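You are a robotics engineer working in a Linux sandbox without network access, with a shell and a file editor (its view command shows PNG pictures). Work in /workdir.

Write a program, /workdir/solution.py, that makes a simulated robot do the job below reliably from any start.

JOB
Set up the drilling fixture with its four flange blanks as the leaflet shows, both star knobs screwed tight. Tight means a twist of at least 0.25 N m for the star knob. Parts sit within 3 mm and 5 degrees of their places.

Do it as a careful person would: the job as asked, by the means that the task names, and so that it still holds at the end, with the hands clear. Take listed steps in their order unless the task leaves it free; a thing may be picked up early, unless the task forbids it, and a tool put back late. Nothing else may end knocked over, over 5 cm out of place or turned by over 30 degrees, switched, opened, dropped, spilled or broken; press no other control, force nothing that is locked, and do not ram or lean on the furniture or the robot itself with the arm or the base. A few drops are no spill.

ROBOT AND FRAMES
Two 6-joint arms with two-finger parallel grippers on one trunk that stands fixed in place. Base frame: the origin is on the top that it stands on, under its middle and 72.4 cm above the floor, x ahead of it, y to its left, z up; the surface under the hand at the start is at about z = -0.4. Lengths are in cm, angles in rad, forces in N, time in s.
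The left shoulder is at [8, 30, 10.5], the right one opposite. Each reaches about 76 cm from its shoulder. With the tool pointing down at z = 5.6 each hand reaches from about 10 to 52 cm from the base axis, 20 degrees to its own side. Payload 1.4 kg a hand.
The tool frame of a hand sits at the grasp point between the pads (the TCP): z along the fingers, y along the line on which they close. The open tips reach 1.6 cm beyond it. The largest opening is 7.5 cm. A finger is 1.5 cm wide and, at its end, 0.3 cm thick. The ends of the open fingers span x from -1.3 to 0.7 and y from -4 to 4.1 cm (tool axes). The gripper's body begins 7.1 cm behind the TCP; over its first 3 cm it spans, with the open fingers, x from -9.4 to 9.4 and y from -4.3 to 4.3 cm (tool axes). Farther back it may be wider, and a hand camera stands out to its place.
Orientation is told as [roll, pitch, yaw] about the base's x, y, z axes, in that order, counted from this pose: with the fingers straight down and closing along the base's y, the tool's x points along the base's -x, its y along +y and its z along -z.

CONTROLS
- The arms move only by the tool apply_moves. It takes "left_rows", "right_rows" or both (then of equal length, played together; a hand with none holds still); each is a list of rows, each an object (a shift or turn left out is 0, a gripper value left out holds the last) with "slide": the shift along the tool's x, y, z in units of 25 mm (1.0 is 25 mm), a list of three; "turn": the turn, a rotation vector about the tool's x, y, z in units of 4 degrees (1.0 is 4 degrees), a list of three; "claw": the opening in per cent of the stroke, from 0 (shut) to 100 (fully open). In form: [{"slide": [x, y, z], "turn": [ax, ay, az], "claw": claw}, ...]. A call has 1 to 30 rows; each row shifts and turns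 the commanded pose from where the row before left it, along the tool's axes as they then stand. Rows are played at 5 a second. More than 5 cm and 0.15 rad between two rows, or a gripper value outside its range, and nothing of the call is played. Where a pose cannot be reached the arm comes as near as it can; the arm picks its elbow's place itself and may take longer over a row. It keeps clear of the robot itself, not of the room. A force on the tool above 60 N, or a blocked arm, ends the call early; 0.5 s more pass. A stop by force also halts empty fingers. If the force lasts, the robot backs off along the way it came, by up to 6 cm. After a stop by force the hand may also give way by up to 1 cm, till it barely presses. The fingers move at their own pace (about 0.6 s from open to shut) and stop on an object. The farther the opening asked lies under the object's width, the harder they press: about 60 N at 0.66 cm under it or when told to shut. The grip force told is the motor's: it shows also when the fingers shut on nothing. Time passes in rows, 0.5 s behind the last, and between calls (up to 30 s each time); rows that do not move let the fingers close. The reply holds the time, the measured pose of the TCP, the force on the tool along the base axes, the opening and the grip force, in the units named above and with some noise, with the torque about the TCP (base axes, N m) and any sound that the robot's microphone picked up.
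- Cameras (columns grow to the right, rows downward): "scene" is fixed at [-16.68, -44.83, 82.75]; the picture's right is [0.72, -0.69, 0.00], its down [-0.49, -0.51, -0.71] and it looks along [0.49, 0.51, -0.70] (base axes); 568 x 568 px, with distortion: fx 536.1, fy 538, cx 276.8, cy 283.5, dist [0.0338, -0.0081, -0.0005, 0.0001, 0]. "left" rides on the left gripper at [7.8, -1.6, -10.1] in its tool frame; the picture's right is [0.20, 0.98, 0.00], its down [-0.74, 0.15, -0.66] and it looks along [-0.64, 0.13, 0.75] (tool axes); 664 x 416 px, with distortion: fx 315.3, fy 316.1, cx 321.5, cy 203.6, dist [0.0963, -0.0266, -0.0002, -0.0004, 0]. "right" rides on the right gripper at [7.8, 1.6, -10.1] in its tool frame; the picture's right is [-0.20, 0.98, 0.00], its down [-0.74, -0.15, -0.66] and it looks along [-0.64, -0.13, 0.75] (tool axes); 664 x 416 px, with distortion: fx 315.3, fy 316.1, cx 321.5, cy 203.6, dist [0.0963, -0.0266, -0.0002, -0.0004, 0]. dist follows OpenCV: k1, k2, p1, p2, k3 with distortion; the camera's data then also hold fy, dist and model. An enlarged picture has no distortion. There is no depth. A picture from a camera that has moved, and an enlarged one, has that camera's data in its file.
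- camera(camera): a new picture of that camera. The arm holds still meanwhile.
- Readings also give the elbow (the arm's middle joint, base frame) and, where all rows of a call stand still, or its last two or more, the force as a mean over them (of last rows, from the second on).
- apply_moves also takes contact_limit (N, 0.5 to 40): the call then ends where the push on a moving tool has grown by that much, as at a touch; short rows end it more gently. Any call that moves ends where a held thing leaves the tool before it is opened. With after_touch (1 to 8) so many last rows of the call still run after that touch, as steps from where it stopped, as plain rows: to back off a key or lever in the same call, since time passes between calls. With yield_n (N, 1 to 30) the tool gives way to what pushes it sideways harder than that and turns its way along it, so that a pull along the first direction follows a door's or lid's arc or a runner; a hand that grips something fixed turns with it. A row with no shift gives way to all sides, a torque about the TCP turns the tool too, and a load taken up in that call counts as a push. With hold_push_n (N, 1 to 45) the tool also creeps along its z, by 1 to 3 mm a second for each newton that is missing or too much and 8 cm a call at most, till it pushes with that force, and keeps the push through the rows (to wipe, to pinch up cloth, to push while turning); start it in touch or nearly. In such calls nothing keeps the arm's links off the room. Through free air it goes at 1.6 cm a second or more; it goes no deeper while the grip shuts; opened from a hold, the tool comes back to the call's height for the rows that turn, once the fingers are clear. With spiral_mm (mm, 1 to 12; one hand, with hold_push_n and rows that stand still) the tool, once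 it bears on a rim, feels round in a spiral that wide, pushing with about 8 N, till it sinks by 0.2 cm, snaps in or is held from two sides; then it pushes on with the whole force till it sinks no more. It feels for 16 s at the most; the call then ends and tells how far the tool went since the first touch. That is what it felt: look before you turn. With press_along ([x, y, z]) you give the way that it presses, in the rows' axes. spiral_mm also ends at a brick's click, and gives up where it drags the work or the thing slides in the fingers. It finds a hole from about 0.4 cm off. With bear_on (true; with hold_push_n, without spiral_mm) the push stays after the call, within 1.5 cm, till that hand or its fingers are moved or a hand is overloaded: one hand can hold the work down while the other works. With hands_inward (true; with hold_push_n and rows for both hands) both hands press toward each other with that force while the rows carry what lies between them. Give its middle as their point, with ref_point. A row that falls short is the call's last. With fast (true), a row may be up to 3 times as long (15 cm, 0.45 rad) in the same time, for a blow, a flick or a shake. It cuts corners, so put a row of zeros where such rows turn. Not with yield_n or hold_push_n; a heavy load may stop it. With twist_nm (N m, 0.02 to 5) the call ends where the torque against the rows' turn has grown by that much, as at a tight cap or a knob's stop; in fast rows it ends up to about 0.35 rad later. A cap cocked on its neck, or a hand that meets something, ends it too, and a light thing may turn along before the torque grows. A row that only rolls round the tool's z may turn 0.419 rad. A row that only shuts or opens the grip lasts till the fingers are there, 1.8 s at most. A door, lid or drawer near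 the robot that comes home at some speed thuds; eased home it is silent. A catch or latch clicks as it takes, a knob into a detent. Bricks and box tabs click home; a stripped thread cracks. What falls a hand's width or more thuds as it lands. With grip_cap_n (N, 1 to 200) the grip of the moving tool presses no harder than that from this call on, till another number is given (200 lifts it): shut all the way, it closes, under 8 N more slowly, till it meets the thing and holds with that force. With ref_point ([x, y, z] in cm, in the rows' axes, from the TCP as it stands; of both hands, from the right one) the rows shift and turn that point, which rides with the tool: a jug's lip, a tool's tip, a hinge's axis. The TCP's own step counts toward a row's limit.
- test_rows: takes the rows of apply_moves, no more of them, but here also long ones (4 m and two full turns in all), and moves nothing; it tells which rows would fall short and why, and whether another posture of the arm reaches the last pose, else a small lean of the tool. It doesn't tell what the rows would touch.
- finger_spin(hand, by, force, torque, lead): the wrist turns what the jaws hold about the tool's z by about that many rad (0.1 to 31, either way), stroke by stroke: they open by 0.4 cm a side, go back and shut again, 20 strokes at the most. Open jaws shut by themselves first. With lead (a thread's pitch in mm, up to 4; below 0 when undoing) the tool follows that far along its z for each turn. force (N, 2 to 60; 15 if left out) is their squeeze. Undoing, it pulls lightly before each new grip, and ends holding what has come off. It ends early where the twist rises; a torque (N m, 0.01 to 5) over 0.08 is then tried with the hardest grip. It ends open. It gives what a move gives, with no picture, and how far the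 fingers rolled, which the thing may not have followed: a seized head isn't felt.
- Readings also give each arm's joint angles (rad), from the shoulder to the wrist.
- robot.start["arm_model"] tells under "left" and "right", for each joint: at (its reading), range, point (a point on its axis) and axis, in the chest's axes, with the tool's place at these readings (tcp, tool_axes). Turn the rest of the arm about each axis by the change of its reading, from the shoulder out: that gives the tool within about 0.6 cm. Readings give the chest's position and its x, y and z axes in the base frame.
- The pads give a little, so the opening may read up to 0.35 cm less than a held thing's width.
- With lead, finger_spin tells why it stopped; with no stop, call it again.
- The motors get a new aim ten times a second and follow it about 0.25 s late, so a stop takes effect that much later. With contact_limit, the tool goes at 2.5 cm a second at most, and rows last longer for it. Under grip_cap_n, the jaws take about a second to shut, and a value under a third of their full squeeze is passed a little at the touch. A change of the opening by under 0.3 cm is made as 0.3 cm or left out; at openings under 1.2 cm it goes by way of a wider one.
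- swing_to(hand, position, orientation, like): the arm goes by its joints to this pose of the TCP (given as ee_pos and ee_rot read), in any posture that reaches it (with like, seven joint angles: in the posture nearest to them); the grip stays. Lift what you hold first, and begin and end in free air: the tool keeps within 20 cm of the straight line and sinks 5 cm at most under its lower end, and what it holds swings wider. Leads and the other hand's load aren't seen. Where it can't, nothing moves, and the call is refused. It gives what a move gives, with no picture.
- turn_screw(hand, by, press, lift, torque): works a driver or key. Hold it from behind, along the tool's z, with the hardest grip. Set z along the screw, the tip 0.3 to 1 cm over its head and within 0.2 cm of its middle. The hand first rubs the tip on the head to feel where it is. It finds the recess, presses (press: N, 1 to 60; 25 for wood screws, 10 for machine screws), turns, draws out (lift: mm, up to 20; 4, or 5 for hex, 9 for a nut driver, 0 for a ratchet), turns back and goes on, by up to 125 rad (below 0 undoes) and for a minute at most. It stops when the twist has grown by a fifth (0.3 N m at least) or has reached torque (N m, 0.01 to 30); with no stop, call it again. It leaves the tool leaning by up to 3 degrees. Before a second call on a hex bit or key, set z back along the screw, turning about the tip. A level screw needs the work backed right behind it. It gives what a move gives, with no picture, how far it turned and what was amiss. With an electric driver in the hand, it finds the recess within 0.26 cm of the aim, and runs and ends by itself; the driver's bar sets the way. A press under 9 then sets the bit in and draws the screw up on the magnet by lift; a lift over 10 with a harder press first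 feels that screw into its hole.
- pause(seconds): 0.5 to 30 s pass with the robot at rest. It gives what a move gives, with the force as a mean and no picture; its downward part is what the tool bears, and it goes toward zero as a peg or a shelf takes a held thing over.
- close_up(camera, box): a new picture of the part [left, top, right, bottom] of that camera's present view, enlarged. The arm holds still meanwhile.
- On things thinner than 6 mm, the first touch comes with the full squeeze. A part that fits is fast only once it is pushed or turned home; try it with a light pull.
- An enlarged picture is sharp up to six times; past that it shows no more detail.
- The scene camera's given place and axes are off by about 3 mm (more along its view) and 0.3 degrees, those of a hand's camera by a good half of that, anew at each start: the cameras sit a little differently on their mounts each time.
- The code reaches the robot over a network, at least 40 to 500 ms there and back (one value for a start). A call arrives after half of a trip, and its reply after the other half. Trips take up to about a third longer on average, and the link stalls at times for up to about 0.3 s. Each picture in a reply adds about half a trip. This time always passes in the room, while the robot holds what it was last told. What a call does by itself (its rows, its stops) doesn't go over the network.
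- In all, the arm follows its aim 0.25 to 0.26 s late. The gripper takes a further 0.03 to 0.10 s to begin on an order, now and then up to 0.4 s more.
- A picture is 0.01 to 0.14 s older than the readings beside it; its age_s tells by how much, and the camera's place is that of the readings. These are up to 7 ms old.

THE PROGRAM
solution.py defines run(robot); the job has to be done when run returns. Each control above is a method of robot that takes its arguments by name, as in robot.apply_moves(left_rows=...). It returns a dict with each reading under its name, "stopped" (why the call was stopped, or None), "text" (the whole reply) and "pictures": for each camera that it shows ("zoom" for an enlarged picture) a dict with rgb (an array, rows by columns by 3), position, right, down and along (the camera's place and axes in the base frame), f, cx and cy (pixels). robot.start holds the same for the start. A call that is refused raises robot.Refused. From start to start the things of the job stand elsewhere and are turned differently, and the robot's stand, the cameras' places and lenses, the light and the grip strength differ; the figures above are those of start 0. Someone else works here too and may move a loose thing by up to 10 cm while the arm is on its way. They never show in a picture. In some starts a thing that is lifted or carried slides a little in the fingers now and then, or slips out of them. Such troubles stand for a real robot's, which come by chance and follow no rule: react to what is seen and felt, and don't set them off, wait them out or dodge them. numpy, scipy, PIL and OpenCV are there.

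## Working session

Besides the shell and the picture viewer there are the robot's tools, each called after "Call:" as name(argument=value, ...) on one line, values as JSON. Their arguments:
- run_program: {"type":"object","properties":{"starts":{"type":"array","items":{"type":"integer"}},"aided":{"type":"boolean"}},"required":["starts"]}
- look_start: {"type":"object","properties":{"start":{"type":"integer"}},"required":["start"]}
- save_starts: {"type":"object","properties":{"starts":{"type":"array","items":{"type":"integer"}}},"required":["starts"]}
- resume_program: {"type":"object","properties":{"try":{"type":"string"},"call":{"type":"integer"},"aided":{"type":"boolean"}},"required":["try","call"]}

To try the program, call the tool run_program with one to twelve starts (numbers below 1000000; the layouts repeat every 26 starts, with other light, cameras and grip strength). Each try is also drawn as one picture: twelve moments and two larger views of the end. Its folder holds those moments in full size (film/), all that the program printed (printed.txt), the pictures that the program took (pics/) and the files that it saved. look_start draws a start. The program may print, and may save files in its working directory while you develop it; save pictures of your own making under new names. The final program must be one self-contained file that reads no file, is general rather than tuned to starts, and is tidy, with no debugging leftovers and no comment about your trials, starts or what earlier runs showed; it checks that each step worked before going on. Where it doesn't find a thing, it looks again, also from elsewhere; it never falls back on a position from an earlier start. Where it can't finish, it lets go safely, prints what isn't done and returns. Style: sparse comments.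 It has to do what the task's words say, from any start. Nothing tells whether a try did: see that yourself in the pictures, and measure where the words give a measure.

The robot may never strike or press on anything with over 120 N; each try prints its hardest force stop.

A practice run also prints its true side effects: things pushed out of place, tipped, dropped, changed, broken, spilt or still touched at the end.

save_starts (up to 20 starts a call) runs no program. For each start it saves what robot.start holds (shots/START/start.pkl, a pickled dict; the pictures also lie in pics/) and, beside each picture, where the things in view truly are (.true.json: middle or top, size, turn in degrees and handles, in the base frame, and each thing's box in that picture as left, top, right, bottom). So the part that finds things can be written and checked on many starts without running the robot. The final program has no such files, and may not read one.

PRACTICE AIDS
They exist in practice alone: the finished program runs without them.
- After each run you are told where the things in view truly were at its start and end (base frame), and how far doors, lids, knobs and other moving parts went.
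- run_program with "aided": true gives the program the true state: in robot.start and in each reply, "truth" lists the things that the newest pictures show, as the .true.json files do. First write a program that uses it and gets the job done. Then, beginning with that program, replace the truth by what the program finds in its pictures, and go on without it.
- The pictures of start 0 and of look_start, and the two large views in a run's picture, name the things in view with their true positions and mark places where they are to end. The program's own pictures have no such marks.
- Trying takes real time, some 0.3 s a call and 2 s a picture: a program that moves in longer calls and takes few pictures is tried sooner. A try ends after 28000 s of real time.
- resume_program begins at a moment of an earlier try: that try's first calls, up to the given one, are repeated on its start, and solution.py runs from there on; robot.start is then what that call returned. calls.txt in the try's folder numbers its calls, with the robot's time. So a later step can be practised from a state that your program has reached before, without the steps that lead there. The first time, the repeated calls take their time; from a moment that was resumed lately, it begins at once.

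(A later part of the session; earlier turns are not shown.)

```bash
cd /workdir && cat src/80_plan.py src/85_handle.py
```

```text
# ---------------------------------------------------------------- planning

# Width between the fingers, lowest height on the part that they may reach, greatest lean, price, roll.
GRIPS = {'pin': [(3.1, 1.55, 180, 0, 0), (1.54, 2.5, 30, 8, 0)],
         'ball': [(2.2, 1.6, 180, 0, 0), (1.77, 3.55, 90, 4, 0), (1.19, 0.05, 180, 8, 0)],
         'puck': [(2.6, 2.2, 180, 0, 0)], 'spring': [(1.8, 1.5, 110, 0, 0)],
         'flange': [(3.2, 1.15, 45, 0, 0), (5.2, 0.15, 180, 4, 0)],
         'clamp': [(2.6, 0.7, 45, 0, 0), (2.6, 1.25, 30, 4, 0), (1.3, 1.2, 30, 4, 90), (2.6, 0.9, 30, 4, 180)],
         'washer': [(2.5, 0.1, 110, 0, 0)], 'knob': [(3.85, 1.05, 180, 0, 0)]}
LAYING_TILTS = {'pin': (0, 51, 128), 'ball': (0, 96), 'puck': (0, 90), 'spring': (0, 90), 'flange': (0, 55, 132),
                'clamp': (0, 50, 112), 'washer': (0, 50), 'knob': (0, 48, 90)}
TIP_CORNERS = np.array([(0.57, 0, 1.6), (-0.57, 0, 1.6)])
NEVER, RELAY_PRICE = 1e4, 10


def spun(pose, count):
    return pose @ frame(R=about(2, 2 * PI * np.arange(count) / count))


def upright(pose):
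    return frame(pose[:3, 3], turn_onto(pose[:3, 2], EZ) @ pose[:3, :3])


@functools.lru_cache(None)
def holds(kind, awkward=False):
    """The ways to hold a part: its poses in the tool's frame, the widths and the prices.

    Awkward holds, canted or off the middle, serve where a part is too near or too far for the others.
    """
    found = []
    cants = np.arange(-0.5, 0.51, 0.125) if awkward else [0]
    offsets = (-4.5, -2.5, 0, 2.5, 4.5) if awkward and kind == 'clamp' else [0]
    for (width, floor, most, price, roll), lean, cant, offset in itertools.product(
            GRIPS[kind], np.arange(-172.5, 181, 7.5), cants, offsets):
        if abs(lean) <= most + 8 * awkward:
            R = about(1, PI + lean * DEG)
            pad = np.array([0.2 * np.sin(lean * DEG) - 0.15, 0, 1.15])
            pivot = pad + (0.55 - max(0.4, ((pad - TIP_CORNERS) @ R[:, 2]).max())) * R[:, 2]
            rolled = frame(1.25 * EZ, about(0, roll * DEG)) @ frame(-1.25 * EZ)
            pose = frame(pivot, R @ about(0, cant)) @ frame([offset, 0, -floor - 0.55]) @ rolled
            found.append((pose, width, price + min(abs(lean - 4) / 28, 1.8) ** 2 + 25 * abs(cant) ** 0.7 + 1.5 * abs(offset)))
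    return tuple(np.array(column) for column in zip(*found))


class Site:
    """A pose in which a part lies or is to lie; the hand comes down on it from 'rise' above."""
    care = 0

    def __init__(self, kind, pose, thing=None):
        self.kind, self.pose, self.thing = kind, pose, thing
        self.rise = apply(pose, SOLIDS[kind].hull)[:, 2].max() - self.centre()[2] + 2.0

    def centre(self):
        return apply(self.pose, SOLIDS[self.kind].middle)

    def poses(self):
        """The poses that are as good as this one by the part's symmetry."""
        if self.kind == 'clamp' or self.kind == 'knob' and self.thing:
            return spun(self.pose, 2 if self.kind == 'clamp' else 8)
        axis = self.pose[:3, 2]
        level = unit(np.cross(EZ, axis) + 1e-6 * np.cross(axis, EX))
        return spun(frame(self.pose[:3, 3], np.array([np.cross(level, axis), level, axis]).T), 24)


def way_out(tools):
    """The steepest direction in which open fingers can leave what lies between them."""
    return unit(EZ - tools[..., :3, 1] * tools[..., 2:3, 1])


def crowding(spheres, blocks):
    """For each set of spheres, a price for how near it comes to the blocks."""
    low, high = spheres[..., :3].min((0, 1)), spheres[..., :3].max((0, 1))
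    price = np.zeros(len(spheres))
    for block in blocks:
        centre, extent = block.pose[:3, 3], abs(block.pose[:3, :3]) @ block.half[[0, -2, -1]]
        if (centre + extent + 4 > low).all() and (centre - extent - 4 < high).all():
            near = (abs(spheres[..., :3] - centre) < extent + spheres[..., 3:] + 1.2).all(-1)
            gaps = np.full(near.shape, 1.2)
            gaps[near] = block.distance(spheres[near][:, :3]) - spheres[near][:, 3]
            gap = np.minimum(gaps.min(1), 1.2)
            price += 1.5 * (1.2 - gap) ** 2 + 150 * np.maximum(-gap, 0) + NEVER * (gap < -0.4)
    return price


def wary_hand(opening):
    """The hand with a margin that grows away from the fingertips."""
    spheres = hand_beads(opening)
    spheres[:, 3] += 0.045 * norm(spheres[:, [0, 2]] - [0, 1.6], axis=1)
    return spheres


def price_approach(arm, tools, widths, rise, blocks):
    """For each tool pose, the price of coming straight down onto it."""
    path = shifted(tools[:, None], np.array([0, 0.3, 0.6, 1])[:, None] * rise * way_out(tools)[:, None])
    joints, room = arm.solve(path)
    room = (room + [0, 0.005, 0.01, 0.02]).min(1)
    price = (np.maximum(0.25 - room, 0) / 0.11) ** 2 + 600 * np.maximum(0.06 - room, 0) + NEVER * (room < 0.015)
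    price += 0.15 * (joints[:, 0, 4:] ** 2).sum(1)
    sight = beads(*np.outer([0.25, 0.8], arm.calibration.mount[:3, 3] - EZ) + EZ, 0.7, 6)
    for width in set(widths):
        some = np.flatnonzero((price < NEVER) & (widths == width))
        if len(some):
            price[some] += crowding(placed(path[some], wary_hand(width + 1.0)).reshape(len(some), -1, 4), blocks)
            some = some[price[some] < NEVER]
        if len(some):
            price[some] += np.minimum(crowding(placed(path[some], sight).reshape(len(some), -1, 4), blocks), 2.5)
            gap = arm.body_clearance(joints[some][:, [0, 2, 3]], hand_beads(width + 1.0), blocks).min(1)
            price[some] += 3 * np.maximum(2.3 - gap, 0) ** 3 + NEVER * (gap < 0.1)
    for failed in arm.failures:
        price += 10 * np.exp(-(norm(tools[:, :3, 3] - failed[:3, 3], axis=1) / 3) ** 2 -
                             norm(tools[:, :3, :3] - failed[:3, :3], axis=(1, 2)) ** 2 / 0.4)
    return price


def price_site(arm, site, hold_poses, widths):
    """For each way to hold the part, the least price of the site and the tool pose that has it."""
    tools = site.poses()[None] @ inverse(hold_poses)[:, None]
    prices = np.full(tools.shape[:2], NEVER)
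    sensible = (tools[..., 2, 2] < -0.33) & ((abs(tools[..., 2, 1]) < 0.73) | (site.kind == 'clamp'))
    blocks = arm.room.blocks(without=[site.thing])
    prices[sensible] = price_approach(arm, tools[sensible], np.broadcast_to(widths[:, None], prices.shape)[sensible],
                                      site.rise, blocks) + 20 * tools[sensible][:, 2, 1] ** 2
    prices += site.care * np.maximum(tools[..., 2, 2] + 0.8, 0)
    return prices.min(1), tools[np.arange(len(tools)), prices.argmin(1)]


def cheapest(*moves):
    return min(moves, key=lambda move: move.price)


class Planner:
    """Finds the cheapest ways to carry parts between sites in the room as it is now."""

    def __init__(self, rig, awkward=False):
        self.rig, self.room, self.awkward = rig, rig.room, awkward
        self.priced = functools.lru_cache(None)(lambda arm, site: price_site(arm, site, *holds(site.kind, awkward)[:2]))

    def carry(self, source, target):
        poses, widths, prices = holds(source.kind, self.awkward)
        best = SimpleNamespace(price=NEVER)
        for arm in self.rig.arms:
            taking, tools = self.priced(arm, source)
            some = np.argsort(prices + taking)[:min(50, (taking < 100).sum())]
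            if len(some):
                total = (prices + taking)[some] + price_site(arm, target, poses[some], widths[some])[0]
                k = some[total.argmin()]
                if total.min() < best.price:
                    best = SimpleNamespace(price=total.min(), arm=arm, source=source, target=target,
                                           hold=poses[k], width=widths[k], tool=tools[k])
        return best

    def free_sites(self, kind, tilts, count):
        """Poses on the bare table between the arms' bases and the furniture."""
        room, rng, solid = self.room, self.rig.random, SOLIDS[kind]
        corners = np.array([arm.true.base for arm in self.rig.arms] + [*apply(room.plate, [(-32, 4, 0), (32, 4, 0)])])
        spots = rng.dirichlet([0.8] * 4, 20 * count) @ corners * [1, 1, 0] + (room.level + 0.5) * EZ
        gaps = clearance(np.c_[spots, np.full(len(spots), solid.reach)][:, None], room.blocks()[1:], 5.0)
        reach = cdist(spots[:, :2], corners[:2, :2])
        merits = gaps + rng.uniform(0, 3, len(gaps)) - 0.4 * np.maximum(18 - reach.min(1), 0)
        merits -= (np.arange(len(gaps)) % 3 > 0) * 0.3 * np.maximum(reach.max(1) - 46, 0)
        sites = []
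        for spot_, tilt in zip(spots[np.argsort(-merits)[:count]], itertools.cycle(tilts)):
            R = about(2, rng.uniform(0, 2 * PI)) @ about(0, tilt * DEG)
            height = 1.0 * (kind == 'clamp' and tilt > 90) - (solid.hull @ R[2]).min()
            sites.append(Site(kind, frame(spot_ - R @ solid.middle * [1, 1, 0] + height * EZ, R)))
        return sites

    def relay(self, source, seats, then):
        """The move to a place on the table from which the part is easier to fit."""
        tilt = angle_between(source.pose[:3, 2], EZ) / DEG
        tilts = [t for t in LAYING_TILTS[source.kind] if tilt - 105 < t < tilt + 20 or t == 51]
        best = SimpleNamespace(price=NEVER)
        for site in self.free_sites(source.kind, tilts, 24 * len(tilts)):
            move = self.carry(source, site)
            if move.price < best.price - 2:
                onward = min(then.carry(seat, site).price for seat in seats)
                hope = 60 - 20 * site.pose[2, 2] + 0.2 * norm(site.centre() - seats[0].centre())
                move.price += min(onward, hope) + 4 * (site.kind == 'pin' and site.pose[2, 2] > 0.9)
                best = cheapest(best, move)
        best.price += RELAY_PRICE
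        return best


# ---------------------------------------------------------------- handling the parts

GRIP_FORCE = 30
STAND_OFF = 0.6


class Seat(Site):
    """A part's place on the fixture. It slides there by 'depth' from where it engages, the last 'slack' by itself."""
    care = 45

    def __init__(self, plate, kind, at, height, depth, slack):
        super().__init__(kind, plate @ frame([*at, height], about(2, PI / 2)))
        self.depth, self.slack, self.rise = depth, slack, depth + 1.5

    def holds(self, thing):
        off = difference(self.pose, resting(thing) if self.kind in ('washer', 'spring') else thing.pose)
        return (thing.kind == self.kind and norm(off[:2]) < 0.3 and abs(off[2]) < 0.25 + self.slack / 2 and
                abs(thing.pose[2, 2]) > 0.99)


def nearest(poses, to):
    return poses[np.einsum('kij,ij->k', poses[:, :3, :3], to[:3, :3]).argmax()]


def resting(thing):
    """The part's pose, freed of a tilt that is only the fit's scatter."""
    pose = thing.pose
    if thing.kind in ('washer', 'spring') and pose[2, 2] < -0.3:
        pose = thing.flipped().pose
    return swayed(thing.solid, pose, np.r_[0, 0, 0, rotvec(turn_onto(pose[:3, 2], EZ))]) if pose[2, 2] > 0.955 else pose


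def spot(survey, arm, thing):
    """Looks at a loose part from close by and brings its pose up to date."""
    room, centre = arm.room, thing.centre()
    view = room.bare(arm.look(centre, thing.solid.reach + 3.5))
    near = view.facing(centre, 1.5 * thing.solid.reach, 24)
    found = refit(near, thing, room.near(thing))
    if found.score < 0.7:
        found = max(found, identify(room, view, centre, [thing.kind], 2.2) or found, key=lambda t: t.merit * (1 + 0.1 * (t is found)))
    if thing.kind == 'pin':
        found = max(found, refit(near, found.flipped(), room.near(thing)), key=lambda t: t.merit)
    if found.score < 0.42 or found.shown < 0.25:
        survey.forget(thing)
        survey.doubt(centre, 10)
        survey.note(arm.look())
        raise Trouble('the %s is not where it was' % thing.kind)
    moved = norm(found.centre() - centre) + 5 * angle_between(resting(found)[:3, 2], resting(thing)[:3, 2])
    thing.pose, thing.eye, thing.quality, thing.weight = found.pose, found.eye, found.quality, max(thing.weight, 0.6)
    return moved


def pick(survey, move):
    arm, thing, out = move.arm, move.source.thing, way_out(move.tool)
    rise, blocks = move.source.rise * out, arm.room.blocks(without=[thing])
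    opening = min((min(move.width + extra, arm.STROKE) for extra in (1.0, 1.4, 2.0)),
                  key=lambda o: crowding(placed(move.tool[None], wary_hand(o)), blocks)[0] - o -
                  9 * min(arm.body_clearance(arm.joints_for(move.tool), hand_beads(o), []), 2.5))
    arm.rig.use(arm)
    arm.travel(arm.joints_for(shifted(move.tool, rise)), opening)
    if spot(survey, arm, thing) > 1.2:
        raise Trouble('the %s lies otherwise than planned for' % thing.kind)
    tool = nearest(Site(thing.kind, resting(thing), thing).poses() @ inverse(move.hold), move.tool)
    arm.glide([shifted(tool, 0.9 * rise), shifted(tool, 0.9 * out)])
    try:
        if spot(survey, arm, thing) > 1.0:
            raise Trouble('the %s has moved' % thing.kind)
        tool = nearest(Site(thing.kind, resting(thing), thing).poses() @ inverse(move.hold), tool)
        arm.settle(tool, 0.12)
        arm.grip(0, grip_cap_n=GRIP_FORCE)
        if abs(arm.opening + 0.1 - move.width) > 0.45:
            arm.grip(opening)
            raise Trouble('the fingers missed the %s' % thing.kind)
        arm.held = Thing(thing.kind, inverse(arm.pose()) @ tool @ move.hold)
        arm.held.pose[1, 3], arm.held.width, arm.held.score = move.hold[1, 3], move.width, 0.6
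        survey.forget(thing)
    finally:
        arm.glide([shifted(tool, rise)], free=False)
    measure_held(arm)


def measure_held(arm):
    """Finds out how the part sits between the fingers; returns how far it has slid."""
    held = arm.held
    if not arm.holds_on():
        raise Trouble('the %s has slipped out' % held.kind)
    view = arm.look(apply(arm.pose(), held.centre()), 1.3 * held.solid.reach + 1.3)
    view.pose = arm.calibration.mount
    near = view.facing(held.centre(), held.solid.reach + 1.3, 40)
    covers = [Thing(t.kind, inverse(arm.pose()) @ t.pose, t.solid) for t in arm.room.furniture if t.kind == 'stud']
    square = swayed(held.solid, held.pose, np.r_[0, 0, 0, rotvec(turn_onto(held.pose[:3, 2], held.pose[:3, 2] * [1, 0, 1]))])
    likely = [held.pose] + [square] * (abs(held.pose[1, 2]) > 0.08).item()
    if held.kind == 'knob':
        likely += [held.pose @ frame(R=about(2, turn)) for turn in (-0.26, 0.26)]
    others = [frame([x, 0, 1.2 + z], about(1, turn)) @ shifted(square, -1.2 * EZ)
              for x, z, turn in itertools.product((0, -0.4, 0.4), (0, 0.4, -0.4, 0.8), (0, -0.25, 0.25))]
    fits = []
    for starts in (likely, others):
        fits += [refit(near, Thing(held.kind, pose), covers, (0.3, 0.05, 0.3, 0.03, 0.12, 0.05), 0.25, 1.0) for pose in starts]
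        best = max(fits, key=lambda found: found.score + 0.03 * (found is fits[0]))
        if best.score > max(0.75 * held.score, 0.38):
            break
    if best.score < 0.3:
        raise Trouble('the %s does not show between the fingers' % held.kind)
    slid_ = norm(best.centre() - held.centre()) + 4 * angle_between(best.pose[:3, 2], held.pose[:3, 2])
    held.pose, held.score = best.pose, best.score
    return slid_


def bring(arm, site, check=True):
    """Carries the held part to above a site; returns the tool's pose for setting it down there."""
    for _ in range(3):
        (price,), (tool,) = price_site(arm, site, arm.held.pose[None], np.array([arm.opening]))
        if price >= NEVER:
            raise Trouble('the %s cannot be set down as it is held' % site.kind)
        arm.travel(arm.joints_for(shifted(tool, site.rise * EZ)))
        if not check or measure_held(arm) < 0.4:
            break
    return nearest(site.poses() @ inverse(arm.held.pose), tool)


def let_go(arm, rise):
    thing = Thing(arm.held.kind, arm.pose() @ arm.held.pose)
    arm.grip(min(arm.opening + 1.2, arm.STROKE))
    arm.held = None
    arm.glide([shifted(arm.pose(), rise * way_out(arm.pose()))], free=False)
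    return thing


def put_down(survey, arm, site, check=True):
    tool = bring(arm, site, check)
    arm.glide([shifted(tool, 0.7 * EZ)], free=False)
    arm.glide([shifted(tool, -0.2 * EZ)], step=0.2, free=False)
    thing = let_go(arm, site.rise)
    thing.quality, thing.eye = survey.SETTLED / 2, arm.pose()[:3, 3]
    survey.add(thing)
    spot(survey, arm, thing)


def misfit(arm, seat, above):
    """Shift and turn, in the base's axes, from the held part to a pose above its seat."""
    part = arm.pose() @ arm.held.pose
    R = nearest(seat.poses(), part)[:3, :3] if seat.kind == 'clamp' else upright(part)[:3, :3]
    return np.r_[seat.pose[:3, 3] + above * EZ - part[:3, 3], rotvec(R @ part[:3, :3].T)]


def tool_over(arm, seat, above):
    part, off = arm.pose() @ arm.held.pose, misfit(arm, seat, above)
    return frame(part[:3, 3] + off[:3], rot(off[3:]) @ part[:3, :3]) @ inverse(arm.held.pose)


def line_up(arm, seat):
    """Sets the joints so that lowering the shoulder alone takes the part into its seat's mouth."""
    mouth = {'washer': 0.035, 'knob': 0.04, 'clamp': 0.045}.get(seat.kind, 0.06)
    allowed = np.array([mouth, mouth, 1, 0.02, 0.02, 0.02 if seat.kind == 'clamp' else 1])
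    for attempt in range(12):
        off = misfit(arm, seat, seat.depth)
        J = arm.jacobian((arm.pose() @ arm.held.pose)[:3, 3])
        swept = (np.eye(6) - np.outer(J[:, 1] / J[2, 1], np.eye(6)[2])) / (allowed * (1 + attempt / 8))[:, None]
        if norm(swept @ off) < 1.2 and off[2] < -0.1:
            return
        step = fewest_joints(swept @ J, swept @ off,
                             ([5], [3, 5], [4, 5], [3, 4, 5], [0, 3, 4, 5], [2, 3, 4, 5], [0, 2, 3, 4, 5]))
        gap = J[2] @ step - off[2]
        if not 0.25 < gap < 1.0:
            step[1] = (STAND_OFF - gap) / J[2, 1]
        arm.move([arm.q + step])
        arm.sight_plate(arm.look(), learn=False)


def lower_shoulder(arm, by):
    tip = (arm.pose() @ arm.held.pose)[:3, 3]
    step = -by / arm.jacobian(tip)[2, 1] * np.eye(6)[1]
    arm.play(arm.led(np.linspace(arm.q, arm.q + step, 3 + int(abs(by) / 0.25))[1:]))


def engage(arm, seat):
    """Brings the held part into the mouth of its seat."""
    if not arm.sight_plate(arm.look()):
        raise Trouble('the plate does not show')
    for attempt in range(7):
        arm.glide([tool_over(arm, seat, seat.depth + STAND_OFF)])
        arm.sight_plate(arm.look(), learn=False)
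        measure_held(arm)
        arm.held.pose = shifted(arm.held.pose, 0.13 * (attempt > 1) * arm.held.pose[:3, :3] @ about(2, 2.5 * attempt)[0])
        line_up(arm, seat)
        for push in (0.5, 0.9):
            lower_shoulder(arm, push - misfit(arm, seat, seat.depth)[2])
            if misfit(arm, seat, seat.depth)[2] > 0.3:
                return
        arm.glide([shifted(arm.pose(), 0.9 * EZ)], free=False)
    raise Trouble('the %s does not find its seat' % seat.kind)


def push_home(arm, seat):
    """Slides the engaged part down, rocking it where it sticks."""
    track = tool_over(arm, seat, 0)

    def tool_at(height):
        return shifted(track, (seat.pose[2, 3] + height - (track @ arm.held.pose)[2, 3]) * EZ)

    if seat.depth > 1.5:
        arm.glide([tool_at(1.0)], step=0.4, free=False)
    for push, rocking in ((0.1, 0), (0.6, 0), (0.8, 0.03), (1.4, 0.06)):
        if rocking:
            goal = tool_at(-misfit(arm, seat, 0)[2] - push)
            ways = [rocking * about(2, a)[0] for a in np.arange(0, 4 * PI, 1.0)]
            arm.glide([frame(goal[:3, 3] + 4 * way, rot(way) @ goal[:3, :3]) for way in ways], step=0.3, free=False)
        arm.glide([tool_at(seat.slack - push)], step=0.2, free=False)
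        arm.sight_plate(arm.look(), learn=False)
        measure_held(arm)
        off = misfit(arm, seat, 0)
        if norm(off[:2]) > 0.5:
            break
        if -off[2] < 0.12 + 1.5 * seat.slack + min(push, 0.8) / 3:
            return
        if seat.kind == 'clamp':
            track = tool_over(arm, seat, 0)
    raise Trouble('the %s does not go home' % seat.kind)


def inspect(arm, thing):
    """What the hand camera shows of a part on the fixture."""
    arm.sight_plate(arm.look(), learn=False, extra=[thing])
    near = arm.look(thing.centre(), thing.solid.reach + 1.5).facing(thing.centre(), thing.solid.reach + 1, 30)
    starts = [thing.pose]
    if thing.kind == 'knob':
        starts = [thing.pose @ frame(z * EZ, about(2, turn)) for z in (0, 0.4, -0.4) for turn in (0, -0.26, 0.26)]
    return max((refit(near, Thing(thing.kind, pose), arm.room.near(thing), (0.1, 0.1, 0.3, 0.03, 0.03, 0.15), 0.25)
                for pose in starts), key=lambda found: found.score)


def fit(survey, arm, seat):
    tool = bring(arm, seat)
    try:
        engage(arm, seat)
        push_home(arm, seat)
    except Trouble:
        arm.failures.append(tool)
        arm.glide([shifted(arm.pose(), max(tool[2, 3] + seat.rise - arm.pose()[2, 3], 0) * EZ)], free=False)
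        raise
    let_go(arm, max(seat.rise, 3))
    found = inspect(arm, Thing(seat.kind, seat.pose))
    if found.score < 0.3 or not seat.holds(found):
        survey.doubt(seat.centre(), 8)
        if found.score > 0.55:
            survey.add(found)
        survey.note(arm.look())
        raise Trouble('the %s does not sit right' % seat.kind)
    arm.room.fitted.append(Thing(seat.kind, seat.pose))
```

```bash
cd /workdir && cat src/87_knob.py src/90_job.py src/95_run.py src/50_room.py src/35_parts.py
```

```text
# ---------------------------------------------------------------- the star knobs

PITCH, LOBE = 0.15, PI / 4
THREAD_START, KNOB_DOWN = 6.15, 5.3
SNUG, TIGHT = 0.3, 0.48


def best_stroke(arm, knob):
    """The hold and the stroke, of one to four lobes, that suit the arm best for turning the knob."""
    poses, _, prices = holds('knob')
    some, starts = np.flatnonzero(poses[:, 2, 2] < -0.6), spun(knob.pose, 24)
    tools = (starts[None] @ inverse(poses[some])[:, None]).reshape(-1, 4, 4)
    each = price_approach(arm, tools, np.full(len(tools), Turner.OPEN - 1), Turner.RISE, arm.room.blocks(without=[knob]))
    worst = np.maximum.accumulate([np.roll(each.reshape(-1, 24), k, axis=1) for k in range(13)])[3::3, :, ::3]
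    total = worst + prices[some, None] / 2 + 16 / np.arange(1, 5)[:, None, None]
    lobes, hold, start = np.unravel_index(total.argmin(), total.shape)
    return SimpleNamespace(price=total.min(), arm=arm, hold=poses[some[hold]], start=starts[3 * start], angle=(lobes + 1) * LOBE)


class Turner:
    """Screws down a knob that sits on its stud, stroke by stroke."""
    OPEN, RISE = 5.4, 2.5

    def __init__(self, rig, knob):
        self.rig, self.knob, self.arm, self.stroke = rig, knob, None, None

    def gap(self):
        return self.knob.pose[2, 3] - self.rig.room.plate[2, 3] - KNOB_DOWN

    def reach(self):
        """Looks how high the knob is and how its lobes stand, and puts the open fingers round it."""
        for _ in range(3):
            self.stroke = cheapest(*(best_stroke(arm, self.knob) for arm in ([self.arm] if self.arm else self.rig.arms)))
            if self.stroke.price >= NEVER:
                raise Trouble('no hand can turn the knob')
            arm = self.arm = self.stroke.arm
            self.rig.use(arm)
            arm.travel(arm.joints_for(shifted(self.tools(0.0), self.RISE * EZ)), self.OPEN)
            found = inspect(arm, self.knob)
            seen = inverse(self.stroke.start) @ found.pose
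            if found.score < 0.35 or norm(seen[:2, 3]) > 0.4:
                raise Trouble('the knob does not show on its stud')
            turn = wrap(np.arctan2(seen[1, 0], seen[0, 0]), LOBE)
            self.knob.pose = self.stroke.start = self.stroke.start @ frame(seen[2, 3] * EZ, about(2, turn))
            if abs(turn) < 0.1:
                break
        arm.settle(self.tools(0.0), 0.15)

    def knob_poses(self, angles):
        return self.stroke.start @ frame(-np.multiply.outer(angles, EZ) * PITCH / (2 * PI), about(2, -angles))

    def tools(self, angles):
        return self.knob_poses(angles) @ inverse(self.stroke.hold)

    def swing(self, first, last, press=0.0, **options):
        tools = shifted(self.tools(np.linspace(first, last, int(abs(last - first) / 0.125) + 2)[1:]), -press * EZ)
        stopped = self.arm.play(self.arm.led([self.arm.joints_for(tool) for tool in tools]), still=2, **options)
        if stopped and 'torque' not in stopped:
            raise Trouble('the hand was held up at the knob (%s)' % stopped)
        return stopped

    def run_down(self, press):
        """Gives the knob some turns; returns whether it has begun to bear."""
        for _ in range(int(np.clip(self.gap() + 0.2, 0.25, 0.5) / PITCH * 2 * PI / self.stroke.angle) + 1):
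            self.arm.grip(0, grip_cap_n=GRIP_FORCE)
            if self.swing(0, self.stroke.angle, press, twist_nm=SNUG):
                return True
            self.arm.grip(self.OPEN)
            self.knob.pose = self.stroke.start = shifted(self.stroke.start, -self.stroke.angle * PITCH / (2 * PI) * EZ)
            self.swing(self.stroke.angle, 0)
        return False

    def twist(self):
        """The torque on the hand about the stud, the joints' friction included."""
        return (self.arm.torque + np.cross(self.arm.pose()[:3, 3] - self.knob.pose[:3, 3], self.arm.force) / 100)[2]

    def pull_tight(self):
        """Turns on in small steps; returns the twist that the knob bears beyond what the empty hand feels."""
        angles = np.linspace(0, LOBE, 16)
        idle = []
        for first, last in zip(angles[:3], angles[1:]):
            self.swing(first, last)
            idle.append(self.twist())
        self.swing(angles[3], 0)
        self.arm.grip(0, grip_cap_n=200)
        felt = [0]
        for first, last in zip(angles, angles[1:]):
            self.swing(first, last)
            felt.append(self.twist() - np.median(idle))
            if min(felt[-2:]) > TIGHT or felt[-1] > 1.5 * TIGHT:
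                return felt[-1]
        return min(felt[-2:])

    def withdraw(self):
        if self.arm:
            self.arm.grip(self.OPEN)
            self.arm.glide([shifted(self.arm.pose(), max(self.tools(0.0)[2, 3] + self.RISE - self.arm.pose()[2, 3], 0) * EZ)], free=False)

    def tighten(self):
        bears, press, last_gap = False, 0.2, np.inf
        for _ in range(12):
            try:
                self.reach()
                if bears and self.gap() < 0.35:
                    twist = self.pull_tight()
                    if twist > TIGHT:
                        return twist
                else:
                    press = 0.2 if self.gap() < last_gap - 0.15 else min(press + 0.3, 1.1)
                    last_gap = self.gap()
                    bears = self.run_down(press)
            except Trouble as trouble:
                print('Trying again:', trouble)
                if self.arm:
                    self.arm.failures.append(self.arm.pose())
            finally:
                with contextlib.suppress(Trouble):
                    self.withdraw()
        raise Trouble('a knob does not come tight')


# ---------------------------------------------------------------- the job

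# The leaflet's steps: part, places, height above the plate, and the seat's depth and slack.
STEPS = [('pin', PIN_HOLES, -1.4, 1.4, 0), ('ball', [BALL_HOLE], -1.4, 1.4, 0), ('puck', [PUCK_HOLE], -1.4, 1.4, 0),
         ('spring', STUDS, 0, STUD_HEIGHT, 0.45), ('flange', PIN_HOLES, 1.0, 1.3, 0.05),
         ('clamp', STUDS, 2.6, STUD_HEIGHT - 3.2, 0.05), ('washer', STUDS, 4.5, STUD_HEIGHT - 4.5, 0.35),
         ('knob', STUDS, THREAD_START, STUD_HEIGHT - THREAD_START, 0.1)]


def site_of(room, thing):
    pose = resting(thing)
    site = Site(thing.kind, shifted(pose, max(room.level - apply(pose, thing.solid.hull)[:, 2].min(), 0) * EZ), thing)
    x, y, z = apply(inverse(room.plate), pose[:3, 3])
    if cdist([(x, y)], STUDS).min() < 0.7:
        site.rise = max(site.rise, STUD_HEIGHT + 1.2 - z)
    return site


def next_move(rig, seats):
    """The best move toward filling the seats: straight there, by way of the table, or of a part that is in the way."""
    planner, loose = Planner(rig), [site_of(rig.room, thing) for thing in rig.room.loose]
    sources = [site for site in loose if site.kind == seats[0].kind]
    if not sources:
        raise Trouble('no %s is to be found' % seats[0].kind)
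    moves = [[planner.carry(source, seat) for seat in seats] for source in sources]
    pairs = zip(*linear_sum_assignment([[min(move.price, 40) for move in row] for row in moves]))
    best = min((moves[i][j] for i, j in pairs), key=lambda move: move.price + 2 * (move.price < NEVER and move.arm.parked))
    if best.price > 22:
        best = cheapest(best, *(planner.relay(source, seats, planner) for source in sources))
    if best.price > 30:
        best = cheapest(best, *(Planner(rig, awkward=True).relay(source, seats, planner) for source in sources))
    if best.price > 90:
        for site in loose:
            if 0 < min(norm(site.centre() - other.centre()) for other in sources + seats) < SOLIDS[site.kind].reach + 5:
                move = cheapest(*(planner.carry(site, to) for to in planner.free_sites(site.kind, LAYING_TILTS[site.kind], 12)))
                move.price += 70
                best = cheapest(best, move)
    if best.price >= NEVER:
        raise Trouble('no %s can be taken to its place' % seats[0].kind)
    return best


def lay_aside(survey, arm):
    sites = Planner(arm.rig).free_sites(arm.held.kind, LAYING_TILTS[arm.held.kind], 40)
    put_down(survey, arm, min(sites, key=lambda site: price_site(
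        arm, site, arm.held.pose[None], np.array([arm.opening]))[0][0] - 3 * site.pose[2, 2]), check=False)


def recover(survey, arm):
    """After a mishap: looks for a part that the hand has lost, or lays down one that it still has."""
    if arm.holds_on():
        lay_aside(survey, arm)
    elif arm.held:
        kind, arm.held, pose = arm.held.kind, None, arm.pose()
        survey.doubt(pose[:3, 3], 11)
        arm.glide([shifted(pose, max(arm.room.level + 7.5 - pose[2, 3], 0.5) * EZ)], free=False)
        arm.travel(arm.q, arm.STROKE)
        survey.note(arm.look())
        survey.complete([kind], 5)


def fill(survey, seats):
    """Fits parts to the seats of one step, and strikes those off that are done."""
    rig = survey.rig
    for _ in range(3 * len(seats) + 8):
        try:
            for arm in rig.arms:
                recover(survey, arm)
            for seat, thing in itertools.product(list(seats), rig.room.loose):
                if seat.holds(thing) and seat in seats:
                    rig.room.fitted.append(Thing(seat.kind, seat.pose))
                    survey.forget(thing)
                    seats.remove(seat)
            if not seats:
                return
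            if not any(thing.kind == seats[0].kind and thing.weight > survey.SURE for thing in rig.room.loose):
                survey.complete([seats[0].kind])
            move = next_move(rig, seats)
            move.arm.failures.append(move.tool)
            pick(survey, move)
            if move.target in seats:
                fit(survey, move.arm, move.target)
                seats.remove(move.target)
            else:
                put_down(survey, move.arm, move.target)
            move.arm.failures.pop()
        except Trouble as trouble:
            print('Trying again:', trouble)
    if seats:
        raise Trouble('a %s could not be fitted' % seats[0].kind)


def stand_clear(survey, arm):
    """Lays down what the hand still holds and takes the arm out of the way."""
    for _ in range(3):
        with contextlib.suppress(Trouble):
            if arm.holds_on():
                lay_aside(survey, arm)
            if not arm.parked:
                arm.park()


def run(robot):
    rig, survey, tight = Rig(robot), None, 0
    try:
        survey = look_round(rig)
        for kind, places, *measures in STEPS:
            fill(survey, [Seat(rig.room.plate, kind, at, *measures) for at in places])
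        for knob in [thing for thing in rig.room.fitted if thing.kind == 'knob']:
            print('A star knob is tight at %.2f N m.' % Turner(rig, knob).tighten())
            tight += 1
    except Trouble as trouble:
        left = {kind: count - sum(thing.kind == kind for thing in rig.room.fitted) for kind, count in COUNTS.items()}
        print('Stopped: %s.' % trouble)
        print('Not done:', ', '.join(['fit %d x %s' % (count, kind) for kind, count in left.items() if count] +
                                     ['tighten %d x knob' % (COUNTS['knob'] - tight)]))
    for arm in rig.arms:
        stand_clear(survey, arm)


# ---------------------------------------------------------------- the room

class Trouble(Exception):
    """A step did not work."""


class Thing:
    def __init__(self, kind, pose, solid=None):
        self.kind, self.pose, self.solid = kind, pose, solid or SOLIDS[kind]

    def centre(self):
        return apply(self.pose, self.solid.middle)

    def flipped(self):
        return Thing(self.kind, self.pose @ frame(2 * self.solid.middle, about(0, PI)))

    def blocks(self):
        return [block.moved(self.pose) for block in self.solid.blocks]


def fixture(plate):
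    return [Thing('plate', plate, PLATE)] + [Thing('stud', plate @ frame([*at, 0]), STUD) for at in STUDS]


def staged(view, camera, things, covers=()):
    """The things as fit_edges takes them."""
    return [(view, camera, thing.solid, thing.pose, [(t.solid, t.pose) for t in [*things, *covers] if t is not thing])
            for thing in things]


class Room:
    def __init__(self):
        self.level, self.origin, self.plate = -0.4, np.zeros(3), None
        self.furniture, self.loose, self.fitted = [], [], []
        self.unknown_height = 6.5

    def things(self):
        return self.furniture + self.loose + self.fitted

    def near(self, thing):
        """The fixed things that may hide some of this one."""
        return [other for other in self.furniture + self.fitted if other.kind != 'leaflet' and other is not thing and
                norm(other.centre() - thing.centre()) < other.solid.reach + 9]

    def is_open(self, points):
        """Which points lie where a part may be: within reach, off the robot and not behind the leaflet."""
        reach = np.hypot(points[:, 0] - 6, abs(points[:, 1]) - 30)
        good = (reach < 74) & (reach > 4.5) & (norm(points[:, :2], axis=1) > 5.5)
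        good &= (abs(apply(inverse(self.plate), points)[:, :2]) < [64, 46]).all(1)
        for thing in self.furniture:
            if thing.kind == 'leaflet':
                local = apply(inverse(thing.pose), points)
                good &= (local[:, 2] > -0.5) | (abs(local[:, 0]) > 21 - local[:, 2] / 2)
        return good

    def bare(self, view):
        """A copy of the view without the leaflet, the lugs and what stands on the plate."""
        view = View(view.rgb, view.f, view.centre, view.pose, view.free.copy())
        for thing in self.furniture + self.fitted:
            if thing.kind not in ('plate', 'board'):
                view.hide(apply(thing.pose, thing.solid.hull + 0.15 * np.sign(thing.solid.hull - thing.solid.middle)))
        for side in (-1, 1):
            view.hide(apply(self.plate, LUG * [side, 1, 1]))
        return view

    def blocks(self, without=()):
        fixed = [slab(400, 400, self.level - 50, self.level + self.unknown_height)] + [block.moved(frame(self.origin)) for block in STAND]
        return fixed + [block for thing in self.things() if thing not in without for block in thing.blocks()]


def star(tip, valley):
    share = np.array([-0.12, 0.12, 0.3, 0.5, 0.7])
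    radii = np.tile([tip, tip, valley + 0.09, valley, valley + 0.09], 8)
    a = ((np.arange(8)[:, None] + share + 0.5) * PI / 4).ravel()
    return np.c_[radii * np.cos(a), radii * np.sin(a)]


RIM = 1
SHANK = [(0, 0), (0.45, 0, RIM), (0.595, 0.28), (0.595, 1.4, RIM)]
SOLIDS = {
    'pin': Solid(Turned(SHANK + [(1.595, 1.4, RIM), (1.595, 2.4, RIM), (0.775, 2.4, RIM), (0.775, 3.35),
                                 (0.575, 3.7, RIM), (0, 3.7)])),
    'ball': Solid(Turned(SHANK + [(1.095, 1.4, RIM), (1.095, 2.6, RIM), (0.4, 2.6, RIM), (0.4, 3.6), (0, 3.6)]),
                  Sphere(0.885, 4.3)),
    'puck': Solid(Turned(SHANK + [(1.295, 1.4, RIM), (1.295, 3.82), (1.235, 3.9, RIM), (0, 3.9)])),
    'spring': Solid(Turned([(0.59, 0), (0.91, 0.08, RIM), (0.91, 2.9), (0.865, 3.04, RIM), (0.59, 3.01, RIM)]),
                    spacing=0.15),
    'flange': Solid(Turned([(0.8, 0), (2.6, 0.06, RIM), (2.6, 0.9), (2.53, 0.99, RIM), (1.6, 1.06, RIM), (1.6, 2.1),
                            (1.52, 2.19, RIM), (0.87, 2.2, RIM)]), spacing=0.25),
    'washer': Solid(Turned([(0.53, 0), (1.24, 0.05, RIM), (1.24, 0.7), (1.18, 0.79, RIM), (0.63, 0.8, RIM)]),
                    spacing=0.15),
    'knob': Solid(Prism(star(2.05, 1.7), 1.0, 2.28, [(0, 0, 0.545)]),
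                  Turned([(0.5, 0), (1.095, 0, RIM), (1.095, 1.0), (0.5, 1.0)]), spacing=0.15),
    'clamp': Solid(Prism(rectangle(12, 2.6), 0.6, 1.9, [(0, 0, 0.555)]),
                   *(Turned([(0, 0), (0.55, 0), (0.7, 0.6), (0, 0.6)], (x, 0)) for x in (-4.5, 4.5)), spacing=0.3),
}

PLATE_SIZE, PLATE_HEIGHT, STUD_HEIGHT = (25.02, 17.02), 2.2, 6.97
PIN_HOLES = [(x, y) for x in (-7, 7) for y in (4.5, -4.5)]
BALL_HOLE, PUCK_HOLE = (0, -4.5), (0, 4.5)
HOLES = PIN_HOLES + [BALL_HOLE, PUCK_HOLE]
STUDS = [(-7, 0), (7, 0)]
STUD = Solid(Turned([(0, 0), (0.485, 0, RIM), (0.485, STUD_HEIGHT - 0.15), (0.42, STUD_HEIGHT, RIM), (0, STUD_HEIGHT)]),
             spacing=0.4)
PLATE = Solid(Prism(rectangle(*PLATE_SIZE), -PLATE_HEIGHT, 0, [(x, y, 0.595) for x, y in HOLES]), spacing=0.6)
PLATE.blocks.append(slab(31, 3, -PLATE_HEIGHT, -0.3))
LUG = np.array(list(itertools.product((12.5, 15.1), (-1.3, 1.3), (-PLATE_HEIGHT, -1.1))))
LEAFLET = Solid(Prism(rectangle(42, 29.7) + [0, 14.85], -0.05, 0), spacing=1.0)
LEAFLET.blocks = [slab(44, 31, -1, 0.7, (0, 15.5)), slab(44, 18, -9, 0, (0, 15)), slab(44, 8, -22, 0, (0, 15))]
BOARDS = [(Solid(Prism(rectangle(19.05, 12), 0, 1.98), spacing=0.6), -1),
          (Solid(Prism(rectangle(14, 9.6), 0, 1.2), spacing=0.6), 1)]
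```

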